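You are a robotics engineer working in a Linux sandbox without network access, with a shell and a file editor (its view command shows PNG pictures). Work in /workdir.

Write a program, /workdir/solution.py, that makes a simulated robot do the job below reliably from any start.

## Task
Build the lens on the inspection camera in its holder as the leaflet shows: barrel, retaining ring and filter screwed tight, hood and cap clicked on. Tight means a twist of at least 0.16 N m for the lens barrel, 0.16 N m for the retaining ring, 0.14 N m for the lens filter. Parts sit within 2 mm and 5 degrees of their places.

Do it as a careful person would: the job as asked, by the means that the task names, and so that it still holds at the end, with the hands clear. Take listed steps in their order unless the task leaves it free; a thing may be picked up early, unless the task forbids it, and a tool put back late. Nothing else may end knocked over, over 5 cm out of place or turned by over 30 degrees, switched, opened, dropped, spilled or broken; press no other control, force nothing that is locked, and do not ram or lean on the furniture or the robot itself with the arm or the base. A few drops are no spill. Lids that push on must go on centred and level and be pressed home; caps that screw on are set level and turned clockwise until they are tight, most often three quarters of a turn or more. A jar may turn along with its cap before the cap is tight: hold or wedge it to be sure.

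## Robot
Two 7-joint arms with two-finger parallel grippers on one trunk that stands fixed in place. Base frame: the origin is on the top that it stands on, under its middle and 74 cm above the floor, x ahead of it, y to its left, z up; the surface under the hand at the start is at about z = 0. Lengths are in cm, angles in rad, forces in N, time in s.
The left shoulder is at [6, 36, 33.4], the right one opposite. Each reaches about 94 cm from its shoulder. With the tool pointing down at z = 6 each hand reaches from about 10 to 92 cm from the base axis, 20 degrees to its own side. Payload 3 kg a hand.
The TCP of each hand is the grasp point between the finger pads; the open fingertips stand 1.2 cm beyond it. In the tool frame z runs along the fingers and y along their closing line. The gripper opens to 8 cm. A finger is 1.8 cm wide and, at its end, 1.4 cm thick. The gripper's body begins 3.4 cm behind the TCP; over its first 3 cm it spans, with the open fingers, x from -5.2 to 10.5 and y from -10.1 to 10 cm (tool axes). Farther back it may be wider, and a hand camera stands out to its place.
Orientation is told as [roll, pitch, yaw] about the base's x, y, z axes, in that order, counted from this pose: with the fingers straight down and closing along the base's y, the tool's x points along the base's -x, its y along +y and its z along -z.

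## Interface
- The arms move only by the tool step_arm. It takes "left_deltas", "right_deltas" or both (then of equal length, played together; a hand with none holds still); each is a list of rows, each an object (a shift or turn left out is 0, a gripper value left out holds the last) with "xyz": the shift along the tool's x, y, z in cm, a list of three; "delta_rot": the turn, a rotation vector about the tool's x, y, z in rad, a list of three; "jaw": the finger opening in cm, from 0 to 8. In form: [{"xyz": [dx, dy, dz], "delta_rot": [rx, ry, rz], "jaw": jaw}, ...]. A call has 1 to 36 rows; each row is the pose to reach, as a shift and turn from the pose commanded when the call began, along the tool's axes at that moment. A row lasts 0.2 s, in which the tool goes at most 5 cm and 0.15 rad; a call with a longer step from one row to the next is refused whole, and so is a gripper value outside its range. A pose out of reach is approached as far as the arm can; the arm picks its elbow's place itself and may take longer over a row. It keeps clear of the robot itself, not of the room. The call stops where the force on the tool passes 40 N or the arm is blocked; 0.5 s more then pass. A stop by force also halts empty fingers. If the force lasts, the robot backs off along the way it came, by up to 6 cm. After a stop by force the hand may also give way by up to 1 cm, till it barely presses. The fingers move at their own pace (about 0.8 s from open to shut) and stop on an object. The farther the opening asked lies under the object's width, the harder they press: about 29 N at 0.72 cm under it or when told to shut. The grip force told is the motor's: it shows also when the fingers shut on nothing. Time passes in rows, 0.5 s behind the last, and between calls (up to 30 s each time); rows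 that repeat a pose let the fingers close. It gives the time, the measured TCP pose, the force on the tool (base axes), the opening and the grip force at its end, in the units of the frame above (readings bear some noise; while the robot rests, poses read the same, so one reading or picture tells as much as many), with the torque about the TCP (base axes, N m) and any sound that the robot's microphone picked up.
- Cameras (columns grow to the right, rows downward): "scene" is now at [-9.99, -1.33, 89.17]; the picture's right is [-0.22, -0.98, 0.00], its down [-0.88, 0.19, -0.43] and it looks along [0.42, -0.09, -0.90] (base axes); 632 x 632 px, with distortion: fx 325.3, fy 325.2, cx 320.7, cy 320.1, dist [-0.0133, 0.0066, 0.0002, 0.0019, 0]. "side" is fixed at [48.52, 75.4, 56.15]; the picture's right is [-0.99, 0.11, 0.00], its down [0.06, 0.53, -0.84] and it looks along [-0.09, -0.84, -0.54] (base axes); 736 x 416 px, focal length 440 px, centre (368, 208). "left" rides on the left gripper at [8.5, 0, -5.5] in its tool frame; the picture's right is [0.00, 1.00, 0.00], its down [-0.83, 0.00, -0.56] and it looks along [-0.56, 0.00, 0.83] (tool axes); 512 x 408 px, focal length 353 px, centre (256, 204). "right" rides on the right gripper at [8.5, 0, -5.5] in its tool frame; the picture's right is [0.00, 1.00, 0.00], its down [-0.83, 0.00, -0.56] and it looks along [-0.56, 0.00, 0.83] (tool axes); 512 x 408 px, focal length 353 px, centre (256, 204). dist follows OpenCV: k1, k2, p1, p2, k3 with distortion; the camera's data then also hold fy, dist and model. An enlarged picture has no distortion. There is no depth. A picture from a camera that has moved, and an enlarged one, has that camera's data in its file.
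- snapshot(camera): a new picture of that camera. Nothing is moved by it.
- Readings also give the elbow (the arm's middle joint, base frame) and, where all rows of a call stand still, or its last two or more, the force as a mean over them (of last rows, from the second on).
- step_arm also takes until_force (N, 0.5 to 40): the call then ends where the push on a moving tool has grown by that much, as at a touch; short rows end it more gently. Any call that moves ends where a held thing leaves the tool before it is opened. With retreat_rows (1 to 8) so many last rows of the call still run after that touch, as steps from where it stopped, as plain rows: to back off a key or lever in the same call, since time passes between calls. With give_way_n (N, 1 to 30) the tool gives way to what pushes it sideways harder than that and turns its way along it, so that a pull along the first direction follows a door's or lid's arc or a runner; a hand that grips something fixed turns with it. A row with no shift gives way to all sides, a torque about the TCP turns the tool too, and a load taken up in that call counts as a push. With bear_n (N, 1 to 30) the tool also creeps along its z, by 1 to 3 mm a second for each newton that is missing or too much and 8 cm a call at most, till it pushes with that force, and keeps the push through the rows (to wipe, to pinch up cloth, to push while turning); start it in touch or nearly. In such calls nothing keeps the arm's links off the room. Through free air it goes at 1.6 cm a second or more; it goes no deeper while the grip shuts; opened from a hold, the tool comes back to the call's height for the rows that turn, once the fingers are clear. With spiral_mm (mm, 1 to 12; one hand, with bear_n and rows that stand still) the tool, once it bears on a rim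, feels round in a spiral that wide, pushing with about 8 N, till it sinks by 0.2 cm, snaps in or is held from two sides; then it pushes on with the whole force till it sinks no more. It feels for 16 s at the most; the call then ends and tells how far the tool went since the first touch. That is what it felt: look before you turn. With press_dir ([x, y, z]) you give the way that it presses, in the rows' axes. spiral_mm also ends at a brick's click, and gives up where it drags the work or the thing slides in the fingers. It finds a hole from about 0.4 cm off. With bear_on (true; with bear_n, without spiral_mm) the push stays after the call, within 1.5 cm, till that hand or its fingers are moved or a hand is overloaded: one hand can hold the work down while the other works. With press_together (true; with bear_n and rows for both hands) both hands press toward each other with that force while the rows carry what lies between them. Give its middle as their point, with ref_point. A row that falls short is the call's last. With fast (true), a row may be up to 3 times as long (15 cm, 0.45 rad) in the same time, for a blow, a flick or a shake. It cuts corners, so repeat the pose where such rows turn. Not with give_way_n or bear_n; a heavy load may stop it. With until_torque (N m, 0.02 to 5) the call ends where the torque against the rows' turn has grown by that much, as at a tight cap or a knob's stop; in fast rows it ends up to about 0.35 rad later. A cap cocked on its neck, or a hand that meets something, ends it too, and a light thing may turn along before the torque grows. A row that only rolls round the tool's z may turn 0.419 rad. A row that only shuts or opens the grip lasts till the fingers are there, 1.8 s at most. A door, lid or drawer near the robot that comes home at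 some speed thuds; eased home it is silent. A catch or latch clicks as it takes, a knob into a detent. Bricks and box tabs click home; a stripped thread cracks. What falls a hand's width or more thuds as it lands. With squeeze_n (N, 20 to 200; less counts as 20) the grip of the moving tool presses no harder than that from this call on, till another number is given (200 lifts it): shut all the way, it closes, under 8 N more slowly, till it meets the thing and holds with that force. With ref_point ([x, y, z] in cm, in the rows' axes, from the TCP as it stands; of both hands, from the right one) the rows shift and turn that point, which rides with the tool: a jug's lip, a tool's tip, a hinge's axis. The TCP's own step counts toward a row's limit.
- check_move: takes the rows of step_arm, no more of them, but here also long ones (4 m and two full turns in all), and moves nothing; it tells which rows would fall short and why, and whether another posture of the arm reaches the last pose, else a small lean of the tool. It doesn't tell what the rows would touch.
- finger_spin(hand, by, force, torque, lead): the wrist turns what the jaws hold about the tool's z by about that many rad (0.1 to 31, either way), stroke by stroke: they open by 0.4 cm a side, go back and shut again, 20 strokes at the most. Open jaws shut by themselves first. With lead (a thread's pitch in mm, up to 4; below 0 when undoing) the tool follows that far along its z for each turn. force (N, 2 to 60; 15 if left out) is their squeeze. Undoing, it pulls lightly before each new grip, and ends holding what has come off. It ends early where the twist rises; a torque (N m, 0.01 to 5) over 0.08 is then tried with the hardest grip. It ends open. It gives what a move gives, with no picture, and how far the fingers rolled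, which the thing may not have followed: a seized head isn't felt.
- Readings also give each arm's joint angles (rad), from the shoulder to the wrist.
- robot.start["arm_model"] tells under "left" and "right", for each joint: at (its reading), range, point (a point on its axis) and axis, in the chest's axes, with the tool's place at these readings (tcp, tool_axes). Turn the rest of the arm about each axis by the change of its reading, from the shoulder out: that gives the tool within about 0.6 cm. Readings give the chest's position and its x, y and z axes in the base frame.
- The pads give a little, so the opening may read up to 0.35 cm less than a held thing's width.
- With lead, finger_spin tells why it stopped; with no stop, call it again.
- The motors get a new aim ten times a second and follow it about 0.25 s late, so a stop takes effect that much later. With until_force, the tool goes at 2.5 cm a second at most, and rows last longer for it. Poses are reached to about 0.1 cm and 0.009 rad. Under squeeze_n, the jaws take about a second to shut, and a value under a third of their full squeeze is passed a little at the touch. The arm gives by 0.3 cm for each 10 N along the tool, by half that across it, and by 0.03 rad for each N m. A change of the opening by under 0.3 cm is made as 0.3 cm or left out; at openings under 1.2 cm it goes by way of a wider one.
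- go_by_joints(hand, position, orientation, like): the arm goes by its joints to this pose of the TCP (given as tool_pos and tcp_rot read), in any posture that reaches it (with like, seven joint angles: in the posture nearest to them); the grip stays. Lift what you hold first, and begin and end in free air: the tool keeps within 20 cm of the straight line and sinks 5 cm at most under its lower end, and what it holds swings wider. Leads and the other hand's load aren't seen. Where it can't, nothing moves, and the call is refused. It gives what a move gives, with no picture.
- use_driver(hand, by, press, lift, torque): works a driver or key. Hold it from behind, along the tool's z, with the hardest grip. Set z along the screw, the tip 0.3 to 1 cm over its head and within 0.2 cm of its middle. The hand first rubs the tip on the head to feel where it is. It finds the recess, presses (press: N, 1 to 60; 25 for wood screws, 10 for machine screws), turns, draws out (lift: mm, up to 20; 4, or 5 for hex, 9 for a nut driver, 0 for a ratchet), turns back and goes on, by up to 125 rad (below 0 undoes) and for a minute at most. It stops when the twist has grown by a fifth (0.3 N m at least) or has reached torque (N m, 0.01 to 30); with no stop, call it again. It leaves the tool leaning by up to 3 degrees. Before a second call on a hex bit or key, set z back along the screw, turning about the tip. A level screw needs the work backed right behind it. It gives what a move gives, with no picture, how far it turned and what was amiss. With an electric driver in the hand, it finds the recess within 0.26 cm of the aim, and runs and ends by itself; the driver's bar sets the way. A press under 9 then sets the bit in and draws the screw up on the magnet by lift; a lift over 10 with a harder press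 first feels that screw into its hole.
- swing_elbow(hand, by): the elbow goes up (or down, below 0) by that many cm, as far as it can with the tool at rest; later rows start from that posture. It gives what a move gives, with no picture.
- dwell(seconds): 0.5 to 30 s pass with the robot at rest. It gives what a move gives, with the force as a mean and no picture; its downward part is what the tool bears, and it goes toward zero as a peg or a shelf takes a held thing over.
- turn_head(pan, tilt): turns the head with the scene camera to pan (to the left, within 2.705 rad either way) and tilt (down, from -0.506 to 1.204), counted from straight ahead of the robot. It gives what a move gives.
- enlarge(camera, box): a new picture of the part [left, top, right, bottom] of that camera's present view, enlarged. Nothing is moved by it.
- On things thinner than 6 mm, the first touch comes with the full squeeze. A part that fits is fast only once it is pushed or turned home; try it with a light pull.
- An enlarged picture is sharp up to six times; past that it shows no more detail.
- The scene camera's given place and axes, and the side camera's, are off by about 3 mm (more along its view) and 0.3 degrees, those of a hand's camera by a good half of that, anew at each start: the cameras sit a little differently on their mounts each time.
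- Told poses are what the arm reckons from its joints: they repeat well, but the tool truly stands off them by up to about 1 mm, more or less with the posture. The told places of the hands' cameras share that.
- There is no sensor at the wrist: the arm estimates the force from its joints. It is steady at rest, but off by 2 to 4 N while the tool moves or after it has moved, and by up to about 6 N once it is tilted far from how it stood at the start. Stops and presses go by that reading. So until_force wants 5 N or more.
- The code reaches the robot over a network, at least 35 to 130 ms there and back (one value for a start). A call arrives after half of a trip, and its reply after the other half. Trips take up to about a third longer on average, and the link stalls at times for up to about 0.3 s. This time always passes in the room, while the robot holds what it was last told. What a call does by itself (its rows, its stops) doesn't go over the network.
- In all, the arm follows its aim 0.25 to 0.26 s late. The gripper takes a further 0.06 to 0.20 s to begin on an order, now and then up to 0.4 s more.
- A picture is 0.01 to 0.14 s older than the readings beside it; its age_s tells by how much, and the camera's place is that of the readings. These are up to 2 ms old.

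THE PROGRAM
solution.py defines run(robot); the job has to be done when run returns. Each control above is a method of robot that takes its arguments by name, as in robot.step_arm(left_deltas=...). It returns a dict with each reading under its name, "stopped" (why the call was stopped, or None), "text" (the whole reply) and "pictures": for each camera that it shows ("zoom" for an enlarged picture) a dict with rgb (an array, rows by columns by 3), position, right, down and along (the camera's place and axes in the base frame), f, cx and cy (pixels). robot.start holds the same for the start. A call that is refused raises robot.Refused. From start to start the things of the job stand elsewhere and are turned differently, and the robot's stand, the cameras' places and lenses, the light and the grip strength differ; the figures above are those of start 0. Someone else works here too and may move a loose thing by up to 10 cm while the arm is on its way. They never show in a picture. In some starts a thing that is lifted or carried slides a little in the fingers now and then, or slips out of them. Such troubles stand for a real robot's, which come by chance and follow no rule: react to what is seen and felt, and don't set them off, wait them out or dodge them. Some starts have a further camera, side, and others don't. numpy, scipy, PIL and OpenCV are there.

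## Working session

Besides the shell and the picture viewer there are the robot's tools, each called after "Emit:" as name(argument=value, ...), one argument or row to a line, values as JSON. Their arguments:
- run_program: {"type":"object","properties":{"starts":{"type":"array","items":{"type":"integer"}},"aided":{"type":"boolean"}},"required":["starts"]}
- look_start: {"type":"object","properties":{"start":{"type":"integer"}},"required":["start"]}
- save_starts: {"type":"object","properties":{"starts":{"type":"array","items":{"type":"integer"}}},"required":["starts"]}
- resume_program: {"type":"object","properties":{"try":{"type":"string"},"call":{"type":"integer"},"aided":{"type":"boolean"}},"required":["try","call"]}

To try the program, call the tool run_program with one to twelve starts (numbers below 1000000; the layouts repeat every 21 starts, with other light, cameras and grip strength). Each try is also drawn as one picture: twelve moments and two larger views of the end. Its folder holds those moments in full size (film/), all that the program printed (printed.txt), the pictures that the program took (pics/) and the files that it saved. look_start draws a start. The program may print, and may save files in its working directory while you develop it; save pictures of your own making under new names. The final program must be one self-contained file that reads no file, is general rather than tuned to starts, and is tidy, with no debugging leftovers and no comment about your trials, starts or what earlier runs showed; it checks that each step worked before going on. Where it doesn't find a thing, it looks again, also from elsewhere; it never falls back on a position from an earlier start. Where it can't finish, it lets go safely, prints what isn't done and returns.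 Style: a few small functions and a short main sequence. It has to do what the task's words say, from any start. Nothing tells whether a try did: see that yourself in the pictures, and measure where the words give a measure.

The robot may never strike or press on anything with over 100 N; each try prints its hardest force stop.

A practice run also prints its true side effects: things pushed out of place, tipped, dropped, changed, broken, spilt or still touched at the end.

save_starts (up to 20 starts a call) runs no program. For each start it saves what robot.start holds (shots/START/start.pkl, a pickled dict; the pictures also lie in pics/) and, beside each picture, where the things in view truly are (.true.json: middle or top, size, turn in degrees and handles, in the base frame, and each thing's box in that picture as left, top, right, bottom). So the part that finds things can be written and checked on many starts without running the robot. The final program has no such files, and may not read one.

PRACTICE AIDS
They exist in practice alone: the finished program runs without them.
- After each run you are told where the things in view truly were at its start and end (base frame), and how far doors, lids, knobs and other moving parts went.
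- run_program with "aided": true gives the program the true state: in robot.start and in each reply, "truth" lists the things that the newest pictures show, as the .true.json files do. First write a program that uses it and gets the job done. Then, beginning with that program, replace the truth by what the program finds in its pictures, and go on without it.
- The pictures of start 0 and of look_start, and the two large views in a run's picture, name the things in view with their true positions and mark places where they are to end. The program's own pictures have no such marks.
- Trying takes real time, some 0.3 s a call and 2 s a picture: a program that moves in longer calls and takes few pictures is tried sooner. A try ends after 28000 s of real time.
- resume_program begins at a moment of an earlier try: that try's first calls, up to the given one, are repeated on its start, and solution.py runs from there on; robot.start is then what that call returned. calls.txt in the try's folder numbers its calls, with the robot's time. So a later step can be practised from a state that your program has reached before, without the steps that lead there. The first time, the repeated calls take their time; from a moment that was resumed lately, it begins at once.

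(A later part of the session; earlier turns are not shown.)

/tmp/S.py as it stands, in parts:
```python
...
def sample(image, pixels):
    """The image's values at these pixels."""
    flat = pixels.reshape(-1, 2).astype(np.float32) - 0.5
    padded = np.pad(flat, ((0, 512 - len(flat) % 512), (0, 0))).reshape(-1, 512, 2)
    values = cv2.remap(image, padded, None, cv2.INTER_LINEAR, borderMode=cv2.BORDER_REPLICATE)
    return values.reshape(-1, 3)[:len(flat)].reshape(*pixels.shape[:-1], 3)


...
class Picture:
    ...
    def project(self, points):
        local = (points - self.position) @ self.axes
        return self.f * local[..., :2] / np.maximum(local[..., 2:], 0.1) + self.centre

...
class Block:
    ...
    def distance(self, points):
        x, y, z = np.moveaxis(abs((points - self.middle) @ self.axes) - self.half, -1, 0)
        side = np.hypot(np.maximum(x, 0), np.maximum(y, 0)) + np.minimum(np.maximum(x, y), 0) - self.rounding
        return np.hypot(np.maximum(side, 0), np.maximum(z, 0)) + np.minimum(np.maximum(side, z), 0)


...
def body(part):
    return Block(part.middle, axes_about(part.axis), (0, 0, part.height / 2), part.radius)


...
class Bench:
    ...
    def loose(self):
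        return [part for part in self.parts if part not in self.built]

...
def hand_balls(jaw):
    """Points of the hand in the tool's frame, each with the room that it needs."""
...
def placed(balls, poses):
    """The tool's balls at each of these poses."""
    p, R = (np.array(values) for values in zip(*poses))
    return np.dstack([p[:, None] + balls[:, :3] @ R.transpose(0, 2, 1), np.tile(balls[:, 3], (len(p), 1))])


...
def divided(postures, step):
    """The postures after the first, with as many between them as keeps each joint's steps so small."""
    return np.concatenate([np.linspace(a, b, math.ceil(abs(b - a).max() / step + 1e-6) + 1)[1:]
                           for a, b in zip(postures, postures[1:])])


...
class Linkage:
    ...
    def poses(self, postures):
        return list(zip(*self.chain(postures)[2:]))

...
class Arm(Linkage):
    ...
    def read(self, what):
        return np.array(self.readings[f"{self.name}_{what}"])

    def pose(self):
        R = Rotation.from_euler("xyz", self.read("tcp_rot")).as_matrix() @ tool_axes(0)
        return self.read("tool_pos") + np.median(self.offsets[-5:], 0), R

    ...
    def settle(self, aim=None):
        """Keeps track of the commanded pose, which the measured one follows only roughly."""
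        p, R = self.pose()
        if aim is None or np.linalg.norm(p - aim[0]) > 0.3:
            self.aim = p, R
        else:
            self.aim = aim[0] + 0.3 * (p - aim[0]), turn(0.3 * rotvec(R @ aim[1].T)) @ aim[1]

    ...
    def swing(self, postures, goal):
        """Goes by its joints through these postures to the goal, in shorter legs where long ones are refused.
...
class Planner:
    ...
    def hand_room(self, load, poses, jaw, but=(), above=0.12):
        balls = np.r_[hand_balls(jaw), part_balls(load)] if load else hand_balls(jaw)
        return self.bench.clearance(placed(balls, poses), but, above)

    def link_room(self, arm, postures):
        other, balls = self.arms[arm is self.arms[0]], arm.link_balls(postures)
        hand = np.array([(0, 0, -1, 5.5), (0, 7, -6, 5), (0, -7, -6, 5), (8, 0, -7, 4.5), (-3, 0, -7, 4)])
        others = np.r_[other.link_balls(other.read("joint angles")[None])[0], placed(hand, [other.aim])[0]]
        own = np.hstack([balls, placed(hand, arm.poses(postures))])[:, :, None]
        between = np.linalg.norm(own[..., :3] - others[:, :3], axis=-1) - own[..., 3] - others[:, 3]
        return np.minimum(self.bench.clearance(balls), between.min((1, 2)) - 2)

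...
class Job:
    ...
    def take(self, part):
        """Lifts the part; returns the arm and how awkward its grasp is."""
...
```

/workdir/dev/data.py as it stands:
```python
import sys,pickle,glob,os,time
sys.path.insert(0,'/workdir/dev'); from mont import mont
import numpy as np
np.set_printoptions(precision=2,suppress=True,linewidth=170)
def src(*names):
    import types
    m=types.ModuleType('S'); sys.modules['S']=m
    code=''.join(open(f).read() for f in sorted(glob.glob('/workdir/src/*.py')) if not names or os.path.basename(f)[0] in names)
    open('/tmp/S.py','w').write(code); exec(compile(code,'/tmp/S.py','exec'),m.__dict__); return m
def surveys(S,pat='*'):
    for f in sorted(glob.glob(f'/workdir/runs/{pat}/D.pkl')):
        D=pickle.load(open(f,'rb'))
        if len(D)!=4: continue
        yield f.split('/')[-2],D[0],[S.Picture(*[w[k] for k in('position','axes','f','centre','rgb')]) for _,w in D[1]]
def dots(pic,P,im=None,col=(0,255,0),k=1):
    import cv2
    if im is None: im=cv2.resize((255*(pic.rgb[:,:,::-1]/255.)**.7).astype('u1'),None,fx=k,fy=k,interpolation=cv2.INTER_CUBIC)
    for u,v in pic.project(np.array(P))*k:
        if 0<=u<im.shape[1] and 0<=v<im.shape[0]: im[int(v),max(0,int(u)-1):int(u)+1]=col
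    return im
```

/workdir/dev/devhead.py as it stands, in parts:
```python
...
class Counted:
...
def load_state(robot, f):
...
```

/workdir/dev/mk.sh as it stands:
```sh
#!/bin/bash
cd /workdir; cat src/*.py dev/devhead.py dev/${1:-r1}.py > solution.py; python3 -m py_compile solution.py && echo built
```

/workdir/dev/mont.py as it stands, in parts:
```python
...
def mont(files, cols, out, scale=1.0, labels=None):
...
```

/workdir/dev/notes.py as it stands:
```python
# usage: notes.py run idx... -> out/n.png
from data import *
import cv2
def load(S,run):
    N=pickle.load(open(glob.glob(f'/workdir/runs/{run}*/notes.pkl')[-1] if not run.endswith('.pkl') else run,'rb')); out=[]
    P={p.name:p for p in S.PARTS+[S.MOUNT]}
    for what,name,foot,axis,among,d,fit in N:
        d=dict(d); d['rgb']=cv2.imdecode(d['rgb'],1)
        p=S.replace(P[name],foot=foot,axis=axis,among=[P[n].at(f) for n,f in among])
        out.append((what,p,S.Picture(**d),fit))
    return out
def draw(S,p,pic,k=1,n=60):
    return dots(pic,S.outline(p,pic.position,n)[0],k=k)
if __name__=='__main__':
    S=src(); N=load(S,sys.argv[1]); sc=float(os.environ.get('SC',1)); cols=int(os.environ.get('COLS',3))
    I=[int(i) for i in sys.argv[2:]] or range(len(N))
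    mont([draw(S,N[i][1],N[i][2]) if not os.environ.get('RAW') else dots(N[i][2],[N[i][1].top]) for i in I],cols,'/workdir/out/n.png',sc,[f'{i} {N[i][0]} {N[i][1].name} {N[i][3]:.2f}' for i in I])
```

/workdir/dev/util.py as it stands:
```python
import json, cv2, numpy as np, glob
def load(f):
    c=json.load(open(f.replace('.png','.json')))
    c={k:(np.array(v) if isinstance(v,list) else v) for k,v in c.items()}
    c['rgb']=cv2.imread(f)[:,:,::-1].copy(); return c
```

View /workdir/out/n.png

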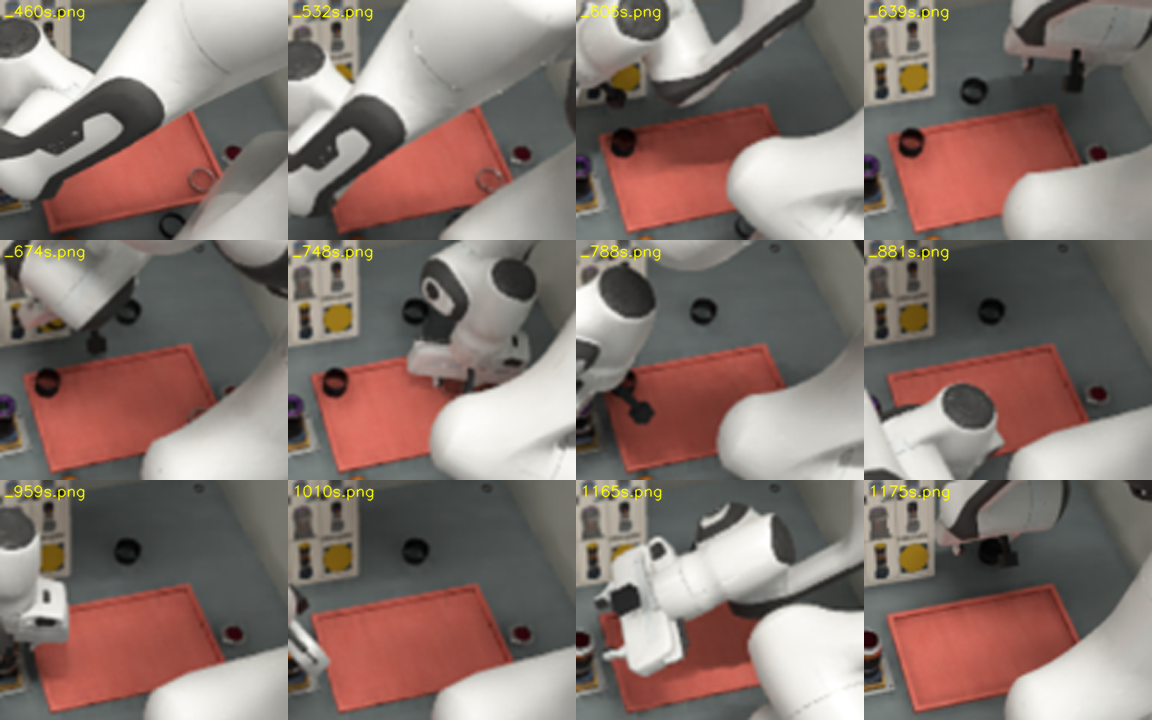

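```bash
cd /workdir && awk '$2>625 && $2<680' runs/031_start0/calls.txt | tr '\n' ';' ; cat > dev/e11.py <<'E'


def run(robot):
    for cam in ('scene', 'side', 'left', 'right'):
        try: r = robot.snapshot(camera=cam)
        except robot.Refused: continue
        print(cam, [(t['name'][:6], t['centre']) for t in r['truth'] if 'hood' in t['name'] or 'tray' in t['name']])
    print({k: v for k, v in robot.start.items() if k in ('right_tool_pos', 'right_tcp_rot', 'right_joint angles', 'clock')})
E
cp dev/e11.py solution.py
```

```text
519 626.1 s go_by_joints;520 627.9 s go_by_joints;521 629.0 s go_by_joints;522 629.1 s enlarge;523 629.8 s check_move;524 629.9 s check_move;525 630.1 s check_move;526 631.6 s go_by_joints;527 633.5 s go_by_joints;528 635.4 s go_by_joints;529 637.4 s go_by_joints;530 639.4 s go_by_joints;531 640.9 s go_by_joints;532 641.0 s check_move;533 641.9 s step_arm;534 642.0 s enlarge;535 643.1 s step_arm;536 644.6 s step_arm;537 646.5 s step_arm;538 647.5 s step_arm;539 647.7 s enlarge;540 648.2 s check_move;541 648.4 s check_move;542 648.5 s check_move;543 650.2 s go_by_joints;544 650.3 s check_move;545 653.6 s step_arm;546 654.6 s step_arm;547 656.2 s step_arm;548 656.8 s check_move;549 656.9 s check_move;550 657.0 s check_move;551 659.1 s go_by_joints;552 661.1 s go_by_joints;553 663.1 s go_by_joints;554 663.3 s check_move;555 664.4 s step_arm;556 664.5 s enlarge;557 665.6 s step_arm;558 667.2 s step_arm;559 668.6 s step_arm;560 669.7 s step_arm;561 669.8 s enlarge;562 670.0 s check_move;563 670.2 s check_move;564 670.3 s check_move;565 672.2 s go_by_joints;566 673.8 s go_by_joints;567 676.5 s go_by_joints;568 677.5 s go_by_joints;569 677.6 s check_move;570 677.7 s enlarge;571 678.0 s enlarge;
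```

Emit:
resume_program(
  try="031_start0",
  call=550,
  aided=true,
)

```text
start 0: the program ran to its end; ended at 658 s after 4 calls; force stops 0; side effects: none; picture: runs/032_start0/film.png
truly, at the start (base frame, cm): rear lens cell middle [48.9, 31.8, 0.7], turned 146.0 degrees; short spacer middle [45.3, -12.6, 0.6], turned -172.0 degrees; second lens cell middle [9.9, -10.2, 0.8], turned -55.0 degrees; aperture stop middle [38.8, -8.2, 0.7], turned -129.0 degrees; third lens cell middle [19.1, -12.1, 0.7], turned -47.0 degrees; long spacer middle [13.6, 6.1, 0.9], turned 151.0 degrees; front lens cell middle [28.0, 22.9, 1.6], turned 147.0 degrees; iris ring middle [18.1, -42.0, 0.7], turned -3.0 degrees; scale ring middle [25.5, -50.3, 1.4], turned -52.0 degrees; focus ring middle [39.0, -23.7, 2.6], turned 153.0 degrees; lens barrel middle [36.6, -46.7, 3.0], turned -155.0 degrees; retaining ring middle [17.7, -22.2, 1.0], turned -25.0 degrees; lens filter middle [29.7, -58.9, 0.7], turned -177.0 degrees; lens hood middle [48.9, -39.8, 1.3], turned 0.0 degrees; dust cap middle [32.4, 4.8, 1.5], turned 18.0 degrees; kit tray middle [32.0, -37.3, 0.9], turned -90.0 degrees
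truly, at the end (base frame, cm): front lens cell middle [30.9, -12.8, 11.9], turned 121.0 degrees; iris ring middle [34.0, -44.0, 1.5], turned -2.0 degrees; scale ring middle [25.5, -50.3, 1.4], turned -52.0 degrees; focus ring middle [39.0, -23.7, 2.6], turned 153.0 degrees; lens barrel middle [30.8, -12.8, 8.5], turned -147.0 degrees; retaining ring middle [17.7, -22.2, 1.0], turned -25.0 degrees; lens filter middle [29.7, -58.9, 0.7], turned -177.0 degrees; lens hood middle [48.9, -39.8, 1.3], turned 0.0 degrees; dust cap middle [32.4, 4.8, 1.5], turned 18.0 degrees; kit tray middle [32.0, -37.3, 0.9], turned -90.0 degrees; inspection camera middle [30.8, -12.8, 3.0], turned -89.0 degrees; leaflet middle [60.5, -11.2, 13.3], turned -92.0 degrees
scene [('lens h', [48.9, -39.8, 1.3]), ('kit tr', [32.0, -37.3, 0.9])]
side [('lens h', [48.9, -39.8, 1.3]), ('kit tr', [32.0, -37.3, 0.9])]
left [('lens h', [48.9, -39.8, 1.3]), ('kit tr', [32.0, -37.3, 0.9])]
right [('lens h', [48.9, -39.8, 1.3]), ('kit tr', [32.0, -37.3, 0.9])]
{'clock': 657.0, 'right_tool_pos': [38.16, -45.19, 8.51], 'right_tcp_rot': [-0.004, 0.803, -0.281], 'right_joint angles': [-0.291, 0.342, 0.012, 2.358, -0.005, 1.244, 0.007]}
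```

Emit:
resume_program(
  try="031_start0",
  call=564,
  aided=true,
)

```text
start 0: the program ran to its end; ended at 671 s after 4 calls; force stops 0; side effects: optic iris is still touched; picture: runs/033_start0/film.png
truly, at the start (base frame, cm): rear lens cell middle [48.9, 31.8, 0.7], turned 146.0 degrees; short spacer middle [45.3, -12.6, 0.6], turned -172.0 degrees; second lens cell middle [9.9, -10.2, 0.8], turned -55.0 degrees; aperture stop middle [38.8, -8.2, 0.7], turned -129.0 degrees; third lens cell middle [19.1, -12.1, 0.7], turned -47.0 degrees; long spacer middle [13.6, 6.1, 0.9], turned 151.0 degrees; front lens cell middle [28.0, 22.9, 1.6], turned 147.0 degrees; iris ring middle [18.1, -42.0, 0.7], turned -3.0 degrees; scale ring middle [25.5, -50.3, 1.4], turned -52.0 degrees; focus ring middle [39.0, -23.7, 2.6], turned 153.0 degrees; lens barrel middle [36.6, -46.7, 3.0], turned -155.0 degrees; retaining ring middle [17.7, -22.2, 1.0], turned -25.0 degrees; lens filter middle [29.7, -58.9, 0.7], turned -177.0 degrees; lens hood middle [48.9, -39.8, 1.3], turned 0.0 degrees; dust cap middle [32.4, 4.8, 1.5], turned 18.0 degrees; kit tray middle [32.0, -37.3, 0.9], turned -90.0 degrees
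truly, at the end (base frame, cm): front lens cell middle [30.9, -12.8, 11.9], turned 121.0 degrees; iris ring middle [33.9, -44.0, 4.0], turned -2.0 degrees; scale ring middle [25.5, -50.3, 1.4], turned -52.0 degrees; focus ring middle [39.0, -23.7, 2.6], turned 153.0 degrees; lens barrel middle [30.8, -12.8, 8.5], turned -147.0 degrees; retaining ring middle [17.7, -22.2, 1.0], turned -25.0 degrees; lens hood middle [53.0, -45.1, 1.3], turned 4.0 degrees; dust cap middle [32.4, 4.8, 1.5], turned 18.0 degrees; kit tray middle [32.0, -37.3, 0.9], turned -90.0 degrees; inspection camera middle [30.8, -12.8, 3.0], turned -89.0 degrees; leaflet middle [60.5, -11.2, 13.3], turned -92.0 degrees
scene [('lens h', [53.0, -45.1, 1.3]), ('kit tr', [32.0, -37.3, 0.9])]
side [('lens h', [53.0, -45.1, 1.3]), ('kit tr', [32.0, -37.3, 0.9])]
left [('lens h', [53.0, -45.1, 1.3]), ('kit tr', [32.0, -37.3, 0.9])]
right [('lens h', [53.0, -45.1, 1.3]), ('kit tr', [32.0, -37.3, 0.9])]
{'clock': 670.3, 'right_tool_pos': [34.01, -44.0, 5.19], 'right_tcp_rot': [-0.005, 0.0, -0.349], 'right_joint angles': [-0.768, 0.4, 0.681, 2.578, 2.33, -0.351, -2.14]}
```

```bash
cd /workdir && cp runs/030_start0/state_8.pkl dev/state.pkl && cat > dev/e11.py <<'E'


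def run(robot):
    robot = Counted(robot)
    job = load_state(robot, '/workdir/dev/state.pkl')
    arm = job.active; arm.settle(); part = job.bench.loose()[0]; part.foot = np.array([33.97, -43.99, 0.8])
    call = arm.call
    def watched(control, **a):
        q0 = arm.read('joint angles'); t0 = arm.readings['clock'] if 'clock' in arm.readings else 0
        r = call(control, **a)
        if control == 'go_by_joints':
            Q = divided([q0, arm.read('joint angles')], 0.05); P = arm.poses(Q)
            print('like', np.array(a['like']), 'got', arm.read('joint angles'), r['clock'] - t0, 'hand', job.planner.hand_room(None, P, 8).min(), 'links', job.planner.link_room(arm, Q).min())
            print('   ', np.array([p for p, _ in P[::4]]).round(0).tolist())
            print('   ', [l for l in r['text'].split('\n') if not l.startswith(('left','chest','head','right'))])
        print(control, [t['centre'] for t in robot.snapshot(camera='side')['truth'] if 'hood' in t['name']])
        return r
    arm.call = watched
    job.take(part)
E
dev/mk.sh e11
```

```text
built
```

Emit:
resume_program(
  try="031_start0",
  call=550,
  aided=true,
)

```text
start 0: the program ran to its end; ended at 672 s after 22 calls; force stops 0; side effects: optic iris is still touched; picture: runs/034_start0/film.png
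truly, at the start (base frame, cm): rear lens cell middle [48.9, 31.8, 0.7], turned 146.0 degrees; short spacer middle [45.3, -12.6, 0.6], turned -172.0 degrees; second lens cell middle [9.9, -10.2, 0.8], turned -55.0 degrees; aperture stop middle [38.8, -8.2, 0.7], turned -129.0 degrees; third lens cell middle [19.1, -12.1, 0.7], turned -47.0 degrees; long spacer middle [13.6, 6.1, 0.9], turned 151.0 degrees; front lens cell middle [28.0, 22.9, 1.6], turned 147.0 degrees; iris ring middle [18.1, -42.0, 0.7], turned -3.0 degrees; scale ring middle [25.5, -50.3, 1.4], turned -52.0 degrees; focus ring middle [39.0, -23.7, 2.6], turned 153.0 degrees; lens barrel middle [36.6, -46.7, 3.0], turned -155.0 degrees; retaining ring middle [17.7, -22.2, 1.0], turned -25.0 degrees; lens filter middle [29.7, -58.9, 0.7], turned -177.0 degrees; lens hood middle [48.9, -39.8, 1.3], turned 0.0 degrees; dust cap middle [32.4, 4.8, 1.5], turned 18.0 degrees; kit tray middle [32.0, -37.3, 0.9], turned -90.0 degrees
truly, at the end (base frame, cm): front lens cell middle [30.9, -12.8, 11.9], turned 121.0 degrees; iris ring middle [33.9, -43.9, 4.0], turned -2.0 degrees; scale ring middle [25.5, -50.3, 1.4], turned -52.0 degrees; focus ring middle [39.0, -23.7, 2.6], turned 153.0 degrees; lens barrel middle [30.8, -12.8, 8.5], turned -147.0 degrees; retaining ring middle [17.7, -22.2, 1.0], turned -25.0 degrees; lens hood middle [53.0, -45.1, 1.3], turned 1.0 degrees; dust cap middle [32.4, 4.8, 1.5], turned 18.0 degrees; kit tray middle [32.0, -37.3, 0.9], turned -90.0 degrees; inspection camera middle [30.8, -12.8, 3.0], turned -89.0 degrees; leaflet middle [60.5, -11.2, 13.3], turned -92.0 degrees
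like [-0.54  0.33  0.31  2.42  0.86  0.68 -0.81] got [-0.5   0.32  0.27  2.42  0.88  0.68 -0.82] 660.0 hand 1.3335089678559933 links 2.0
    [[39.0, -44.0, 8.0], [42.0, -42.0, 8.0], [45.0, -40.0, 7.0], [49.0, -39.0, 8.0], [51.0, -40.0, 8.0]]
    ['clock: 660.0']
go_by_joints [[53.0, -45.1, 1.3]]
like [-0.79  0.31  0.61  2.49  1.73  0.11 -1.63] got [-0.74  0.3   0.56  2.49  1.72  0.12 -1.61] 2.1000000000000227 hand 2.0 links 2.0
    [[52.0, -40.0, 8.0], [53.0, -42.0, 8.0], [53.0, -44.0, 9.0], [52.0, -46.0, 9.0], [50.0, -47.0, 9.0]]
    ['clock: 662.1']
go_by_joints [[53.0, -45.1, 1.3]]
like [-1.04  0.3   0.9   2.55  2.6  -0.46 -2.45] got [-1.04  0.29  0.9   2.56  2.6  -0.46 -2.45] 2.199999999999932 hand 2.0 links 2.0
    [[50.0, -48.0, 9.0], [47.0, -48.0, 8.0], [43.0, -48.0, 9.0], [39.0, -47.0, 9.0], [35.0, -45.0, 10.0]]
    ['clock: 664.3']
go_by_joints [[53.0, -45.1, 1.3]]
take iris ring right twist 0.07 z [ 0.  0. -1.] jaw 6.2 awkward 0.0 [ 33.97 -43.99   2.7 ] [-1.04  0.29  0.9   2.56  2.6  -0.46 -2.45]
step_arm [[53.0, -45.1, 1.3]]
  [0] inspect iris ring 0.56 [0.04 0.07 0.  ] | true [34.0, -44.0] [0.8, 2.2] 0 seen [ 34.01 -43.92] 0.8
step_arm [[53.0, -45.1, 1.3]]
step_arm [[53.0, -45.1, 1.3]]
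step_arm [[53.0, -45.1, 1.3]]
  gap 4.62 22.7 [ 0.02  0.01 -0.02] None
step_arm [[53.0, -45.1, 1.3]]
  [1] held iris ring 0.63 [ 0.02 -0.01 -0.01] [1.57 0.12 0.02] | true [33.9, -43.9] [3.3, 4.7] 0 seen [ 33.94 -43.88] 3.36
```

```bash
cd /workdir && cat > dev/e11.py <<'E'


def run(robot):
    robot = Counted(robot)
    job = load_state(robot, '/workdir/dev/state.pkl')
    arm = job.active; arm.settle(); part = job.bench.loose()[0]; part.foot = np.array([33.97, -43.99, 0.8])
    hood = lambda: [t['centre'] for t in robot.snapshot(camera='side')['truth'] if 'hood' in t['name']]
    robot.dwell(seconds=5); print('after dwell', hood())
    q0 = arm.read('joint angles'); q1 = np.array([-0.5, 0.32, 0.27, 2.42, 0.88, 0.68, -0.82])
    B = hand_balls(8)
    for k in range(1, 11):
        q = q0 + (q1 - q0) * k / 10
        arm.swing([arm.read('joint angles'), q], arm.poses(q[None])[0])
        W = placed(B, [arm.pose()])[0]; d = body(job.bench.parts[-2]).distance(W[:, :3]) - W[:, 3]
        print(k, arm.pose()[0], 'model gap', d.min(), B[d.argmin()], hood())
E
dev/mk.sh e11
```

```text
built
```

Emit:
resume_program(
  try="031_start0",
  call=550,
  aided=true,
)

```text
start 0: the program ran to its end; ended at 674 s after 22 calls; force stops 0; side effects: none; picture: runs/035_start0/film.png
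truly, at the start (base frame, cm): rear lens cell middle [48.9, 31.8, 0.7], turned 146.0 degrees; short spacer middle [45.3, -12.6, 0.6], turned -172.0 degrees; second lens cell middle [9.9, -10.2, 0.8], turned -55.0 degrees; aperture stop middle [38.8, -8.2, 0.7], turned -129.0 degrees; third lens cell middle [19.1, -12.1, 0.7], turned -47.0 degrees; long spacer middle [13.6, 6.1, 0.9], turned 151.0 degrees; front lens cell middle [28.0, 22.9, 1.6], turned 147.0 degrees; iris ring middle [18.1, -42.0, 0.7], turned -3.0 degrees; scale ring middle [25.5, -50.3, 1.4], turned -52.0 degrees; focus ring middle [39.0, -23.7, 2.6], turned 153.0 degrees; lens barrel middle [36.6, -46.7, 3.0], turned -155.0 degrees; retaining ring middle [17.7, -22.2, 1.0], turned -25.0 degrees; lens filter middle [29.7, -58.9, 0.7], turned -177.0 degrees; lens hood middle [48.9, -39.8, 1.3], turned 0.0 degrees; dust cap middle [32.4, 4.8, 1.5], turned 18.0 degrees; kit tray middle [32.0, -37.3, 0.9], turned -90.0 degrees
truly, at the end (base frame, cm): front lens cell middle [30.9, -12.8, 11.9], turned 121.0 degrees; iris ring middle [34.0, -44.0, 1.5], turned -2.0 degrees; focus ring middle [39.0, -23.7, 2.6], turned 153.0 degrees; lens barrel middle [30.8, -12.8, 8.5], turned -147.0 degrees; retaining ring middle [17.7, -22.2, 1.0], turned -25.0 degrees; lens hood middle [53.0, -45.1, 1.3], turned 0.0 degrees; dust cap middle [32.4, 4.8, 1.5], turned 18.0 degrees; kit tray middle [32.0, -37.3, 0.9], turned -90.0 degrees; leaflet middle [60.5, -11.2, 13.3], turned -92.0 degrees; inspection camera middle [30.8, -12.8, 3.0], turned -89.0 degrees
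after dwell [[48.9, -39.8, 1.3]]
1 [ 39.6  -43.72   8.01] model gap 5.81508167389415 [-4.95  1.8  -5.    0.45] [[48.9, -39.8, 1.3]]
2 [ 41.04 -42.52   7.78] model gap 5.8347184255317375 [-4.95  1.8  -5.    0.45] [[48.9, -39.8, 1.3]]
3 [ 42.54 -41.46   7.59] model gap 5.5072905975169055 [-0.9  4.   1.2  0. ] [[48.9, -39.8, 1.3]]
4 [ 44.11 -40.67   7.42] model gap 4.81333333041459 [-0.9 -4.   1.2  0. ] [[48.9, -39.8, 1.3]]
5 [ 45.62 -40.11   7.46] model gap 3.1740839005239034 [-0.9 -4.   1.2  0. ] [[53.0, -45.1, 1.3]]
6 [ 46.98 -39.73   7.57] model gap 2.1467258228875634 [-0.9 -4.   1.2  0. ] [[53.0, -45.1, 1.3]]
7 [ 48.37 -39.56   7.72] model gap 1.6629007929319966 [-0.9 -4.7  1.2  0. ] [[53.0, -45.1, 1.3]]
8 [ 49.65 -39.51   7.84] model gap 1.5995855578582303 [-0.9 -5.4  1.2  0. ] [[53.0, -45.1, 1.3]]
9 [ 50.77 -39.8    8.07] model gap 1.8796929212913154 [ 0.9 -5.4  1.2  0. ] [[53.0, -45.1, 1.3]]
10 [ 51.8  -40.2    8.18] model gap 2.2039470187361023 [ 0.9 -5.4  1.2  0. ] [[53.0, -45.1, 1.3]]
```

```bash
cd /workdir && RAW=1 COLS=4 SC=0.8 python3 dev/notes.py 031 0 2 3 5 14 23 29 30 36 37 38 39 45 46 47 48; cat dev/shape0.py | head -30
```

```text
import sys; sys.path.insert(0,'dev')
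import pickle
from fit0 import *
from util import load
from lib0 import DOWN
from mont import mont
from scipy.optimize import least_squares
np.set_printoptions(precision=3,suppress=True,linewidth=160)
def cell(h): return (lambda a:[(0,0),(1.1,0),(1.2,.1),(1.2,.4),(1.7-a[3],.4),(1.7,.4+a[3]),(1.7,h-a[0]),(1.7-a[0],h),(a[1]+a[2],h),(a[1],h-a[2]),(a[1],h-.45),(0,h-.45)]),[.05,1.25,.08,.02]
def ring(h,k=0): return (lambda a:[(a[1]+a[3],0),(2.35-a[0],0),(2.35,a[0]),(2.35,h-a[0]),(2.35-a[0],h),(a[1]+a[2],h),(a[1],h-a[2]),(a[1],a[3])]),[.04,2.1,.05,.08]
focus=(lambda a:[(a[1]+a[3],0),(2.35-a[0],0),(2.35,a[0]),(2.35,.3),(2.41,.32),(2.41,3.28),(2.35,3.3),(2.35,3.6-a[0]),(2.35-a[0],3.6),(a[1]+a[2],3.6),(a[1],3.6-a[2]),(a[1],a[3])]),[.04,2.1,.05,.08]
filt=(lambda a:[(0,.6),(2.1,.6),(2.1,0),(2.35,0),(2.38,.08),(2.38,.82),(2.35,.9),(a[0],.9),(a[0],1.4-a[1]),(a[0]-a[1],1.4),(a[2],1.4),(a[2],.95),(0,.95)]),[2.02,.08,1.8]
ret=(lambda a:[(2.1,0),(2.35,0),(2.35,.7),(2.39,.72),(2.39,1.35),(2.35,1.45),(a[0],1.45),(a[0],2-a[1]),(a[0]-a[1],2),(a[2],2),(a[2],a[4]),(a[3],a[4]),(a[3],.75),(2.1,.75)]),[2.04,.1,1.7,1.4,1.2]
hood=(lambda a:[(a[0]+.1,0),(2.4,0),(2.4,.7),(2.7,1.3),(2.7,2.6),(a[1],2.6),(a[1]-.05,2.5),(a[1]-.05,1.3),(a[0],a[2]),(a[0],.1)]),[2.1,2.55,.7]
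cap=(lambda a:[(0,0),(a[0]-.1,0),(a[0],.1),(a[0],a[1]),(a[2],a[1]),(a[2],1.3-a[3]),(a[2]-a[3],1.3),(0,1.3)]),[2.45,.7,2.68,.05]
barrel=(lambda a:[(a[3]+.1,0),(2.35,0),(2.4,.1),(2.4,a[0]-.1),(2.35,a[0]),(a[1],a[0]),(a[1],7.5),(a[2],7.52),(a[2],8.1),(a[2]-.1,8.2),(1.78,8.2),(1.78,1),(a[3],.6),(a[3],.1)]),[.9,2.05,2.05,1.8]
def held(f,dz):
    c=load(f); R=np.stack([c['right'],c['down'],c['along']],1)@np.array([[0,1,0],[-.827,0,-.5625],[-.5625,0,.827]])
    return c,c['position']-R@[8.5,0,-5.5]+[0,0,-dz],np.array([0,0,1.]),R[:,1]
def table(f,p): return load(f),np.array(p,float),np.array([0,0,1.]),None
A='runs/006_start15/pics/%03d_zoom.png'; B='runs/006_start18/pics/%03d_zoom.png'; C='runs/004_start0/pics/%03d_zoom.png'; E='runs/008_start17/pics/%03d_zoom.png'
ax=np.array([math.cos(math.radians(100)),math.sin(math.radians(100)),0]); ax=unit([.17,.985,-.05])
bar=lambda f:(load(f),np.array([41.7,-41.6,3.])-4.1*ax,ax,None)
J={'third':(cell(1.4),[held(A%96,2.04)]),'rear':(cell(1.4),[held(A%139,1.96)]),'second':(cell(1.6),[held(A%157,2.19)]),'front':(cell(1.6),[table(C%28,[28,22.9,.8])]),'long':(cell(1.8),[table(C%23,[13.6,6.1,0])]),
 'iris':(ring(1.4),[held(A%16,1.97)]),'scale':(ring(1.2),[held(A%36,1.84),table(C%51,[25.5,-50.3,.8])]),'focus':(focus,[held(A%56,4.22)]),
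 'filter':(filt,[held(A%76,1.48),table(C%47,[29.7,-58.9,0])]),'ret':(ret,[held(B%36,2.9)]),'hood':(hood,[held(B%16,3.19),table(C%42,[48.9,-39.8,0])]),
 'cap':(cap,[table(C%18,[32.4,4.8,.8]),table(E%70,[32.5,4.1,.8])]),'barrel':(barrel,[bar(E%91),bar(E%93),bar(E%96)])}
ims=[]
for name,((fn,a0),V) in J.items():
    na=len(a0); x=np.r_[a0,np.zeros(5*len(V))]
```

View /workdir/out/n.png

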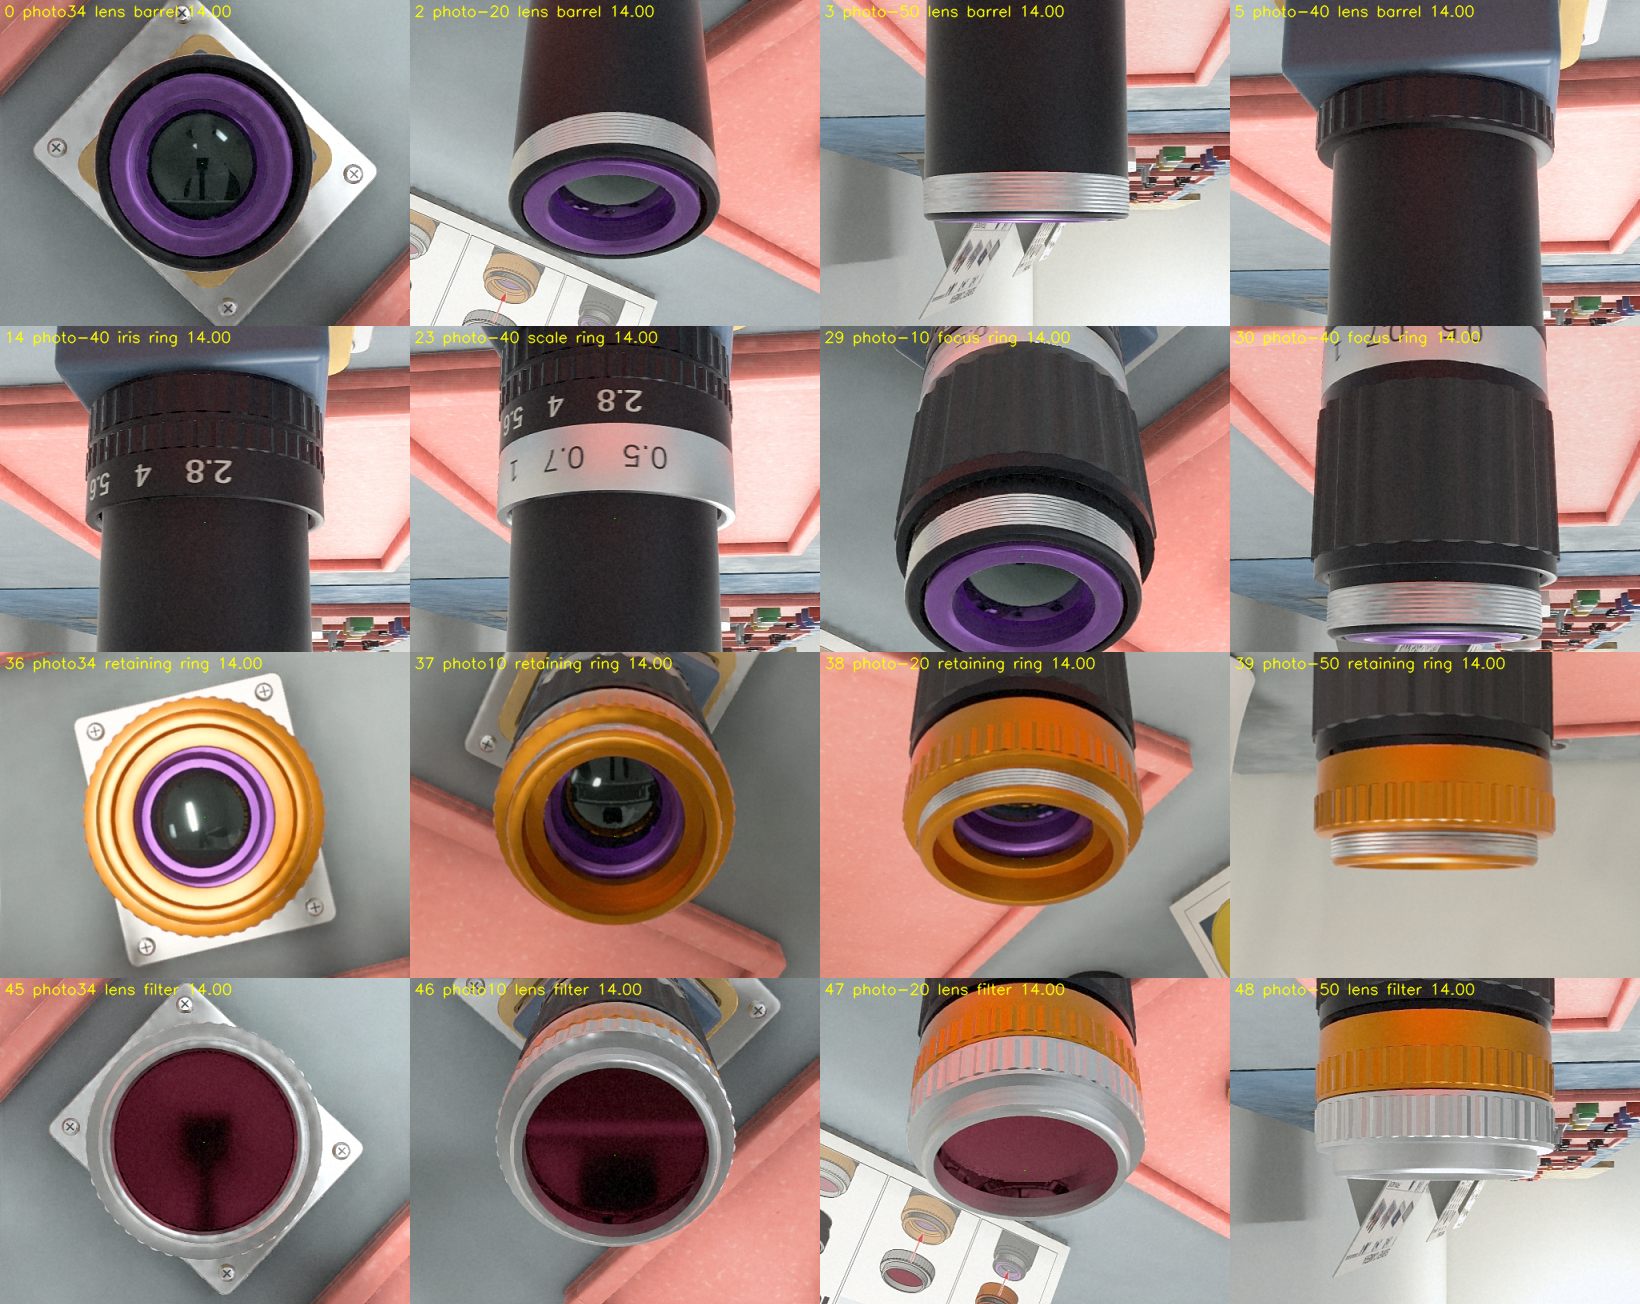

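```bash
cd /workdir && cat > dev/sect.py <<'E'
# usage: sect.py run idx:z0:z1 ... ; rectified section (silhouette plane) with current profile overlay
from notes import *
S=src(); N=load(S,sys.argv[1]); ims=[]; K=130
for a in sys.argv[2:]:
    i,z0,z1=a.split(':'); what,p,pic,_=N[int(i)]; z0,z1=float(z0),float(z1)
    d=(pic.position-p.foot)*[1,1,0]; D=np.linalg.norm(d); d/=D; e=np.cross(S.UP,d)
    r=np.arange(-3,3,1/K); z=np.arange(z1,z0,-1/K)
    c=abs(r)/D; P=p.foot+(r*np.sqrt(1-c*c))[None,:,None]*e+(abs(r)*c)[None,:,None]*d+z[:,None,None]*S.UP
    im=S.sample(pic.rgb[:,:,::-1].astype('f4'),pic.project(P)); im=np.ascontiguousarray((255*(im/255)**.6).astype('u1'))
    for zz in np.arange(np.ceil(z0*2)/2,z1,.5):
        y=int((z1-zz)*K); im[y,::6]=(255,255,0); cv2.putText(im,f'{zz:.1f}',(2,y),0,.4,(0,255,255))
    for w in(1,-1): 
        Q=np.c_[(w*p.profile[:,0]+3)*K,(z1-p.profile[:,1])*K].astype('i4'); cv2.polylines(im,[Q],True,(0,255,0),1)
    ims.append(im)
H=max(i.shape[0] for i in ims); ims=[np.pad(i,((0,H-i.shape[0]),(0,0),(0,0))) for i in ims]
mont(ims,2,'/workdir/out/n.png',1,sys.argv[2:])
E
python3 dev/sect.py 031 3:6.2:8.6 5:-0.5:1.9 39:-0.3:2.3 48:-0.4:1.8 14:-0.3:2 30:2:4.2
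```

```text
Traceback (most recent call last):
  File "/workdir/dev/sect.py", line 11, in <module>
    y=int((z1-zz)*K); im[y,::6]=(255,255,0); cv2.putText(im,f'{zz:.1f}',(2,y),0,.4,(0,255,255))
                      ~~^^^^^^^
IndexError: index 312 is out of bounds for axis 0 with size 312
```

View /workdir/out/n.png

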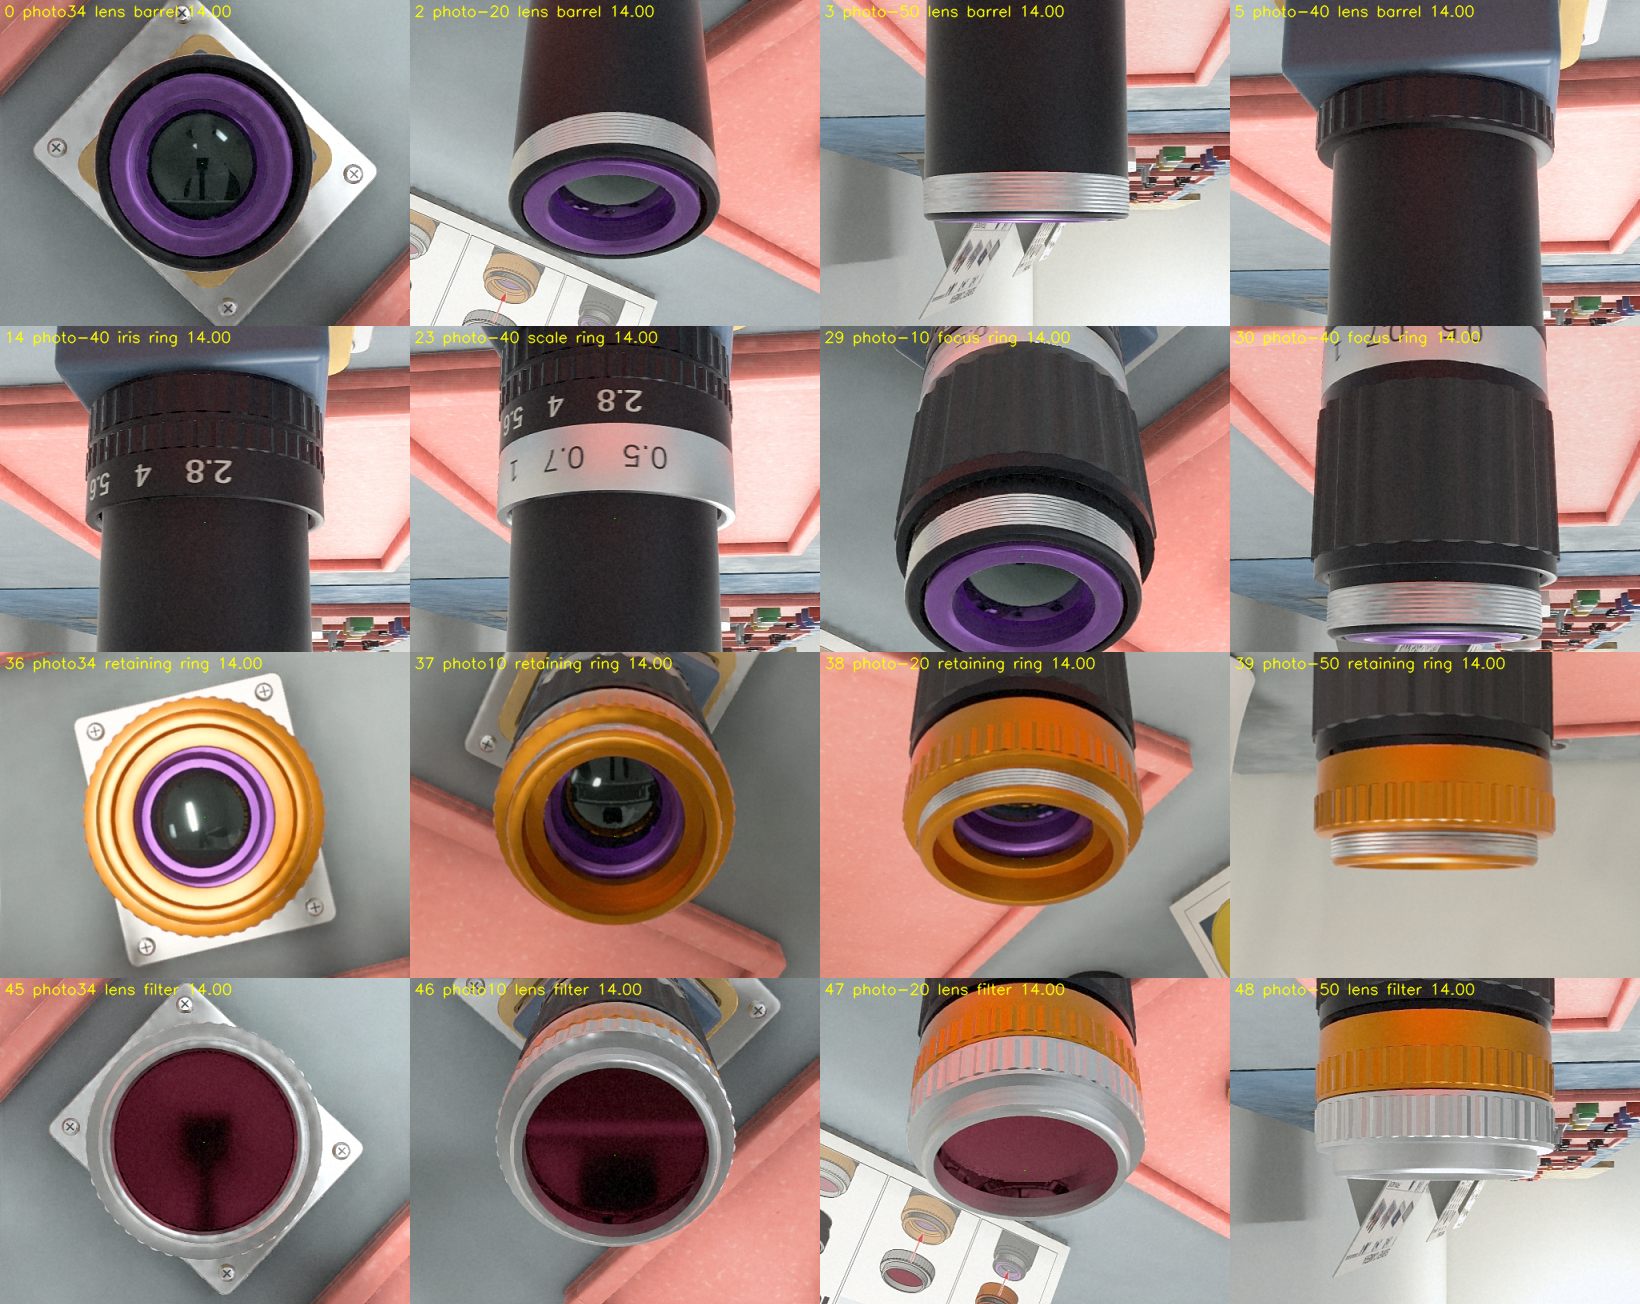

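```bash
cd /workdir && sed -i 's/y=int((z1-zz)\*K);/y=min(int((z1-zz)*K),len(im)-1);/' dev/sect.py && python3 dev/sect.py 031 3:6.2:8.6 5:-0.5:1.9 39:-0.3:2.3 48:-0.4:1.8 14:-0.3:2 30:2:4.2 && echo ok
```

```text
ok
```

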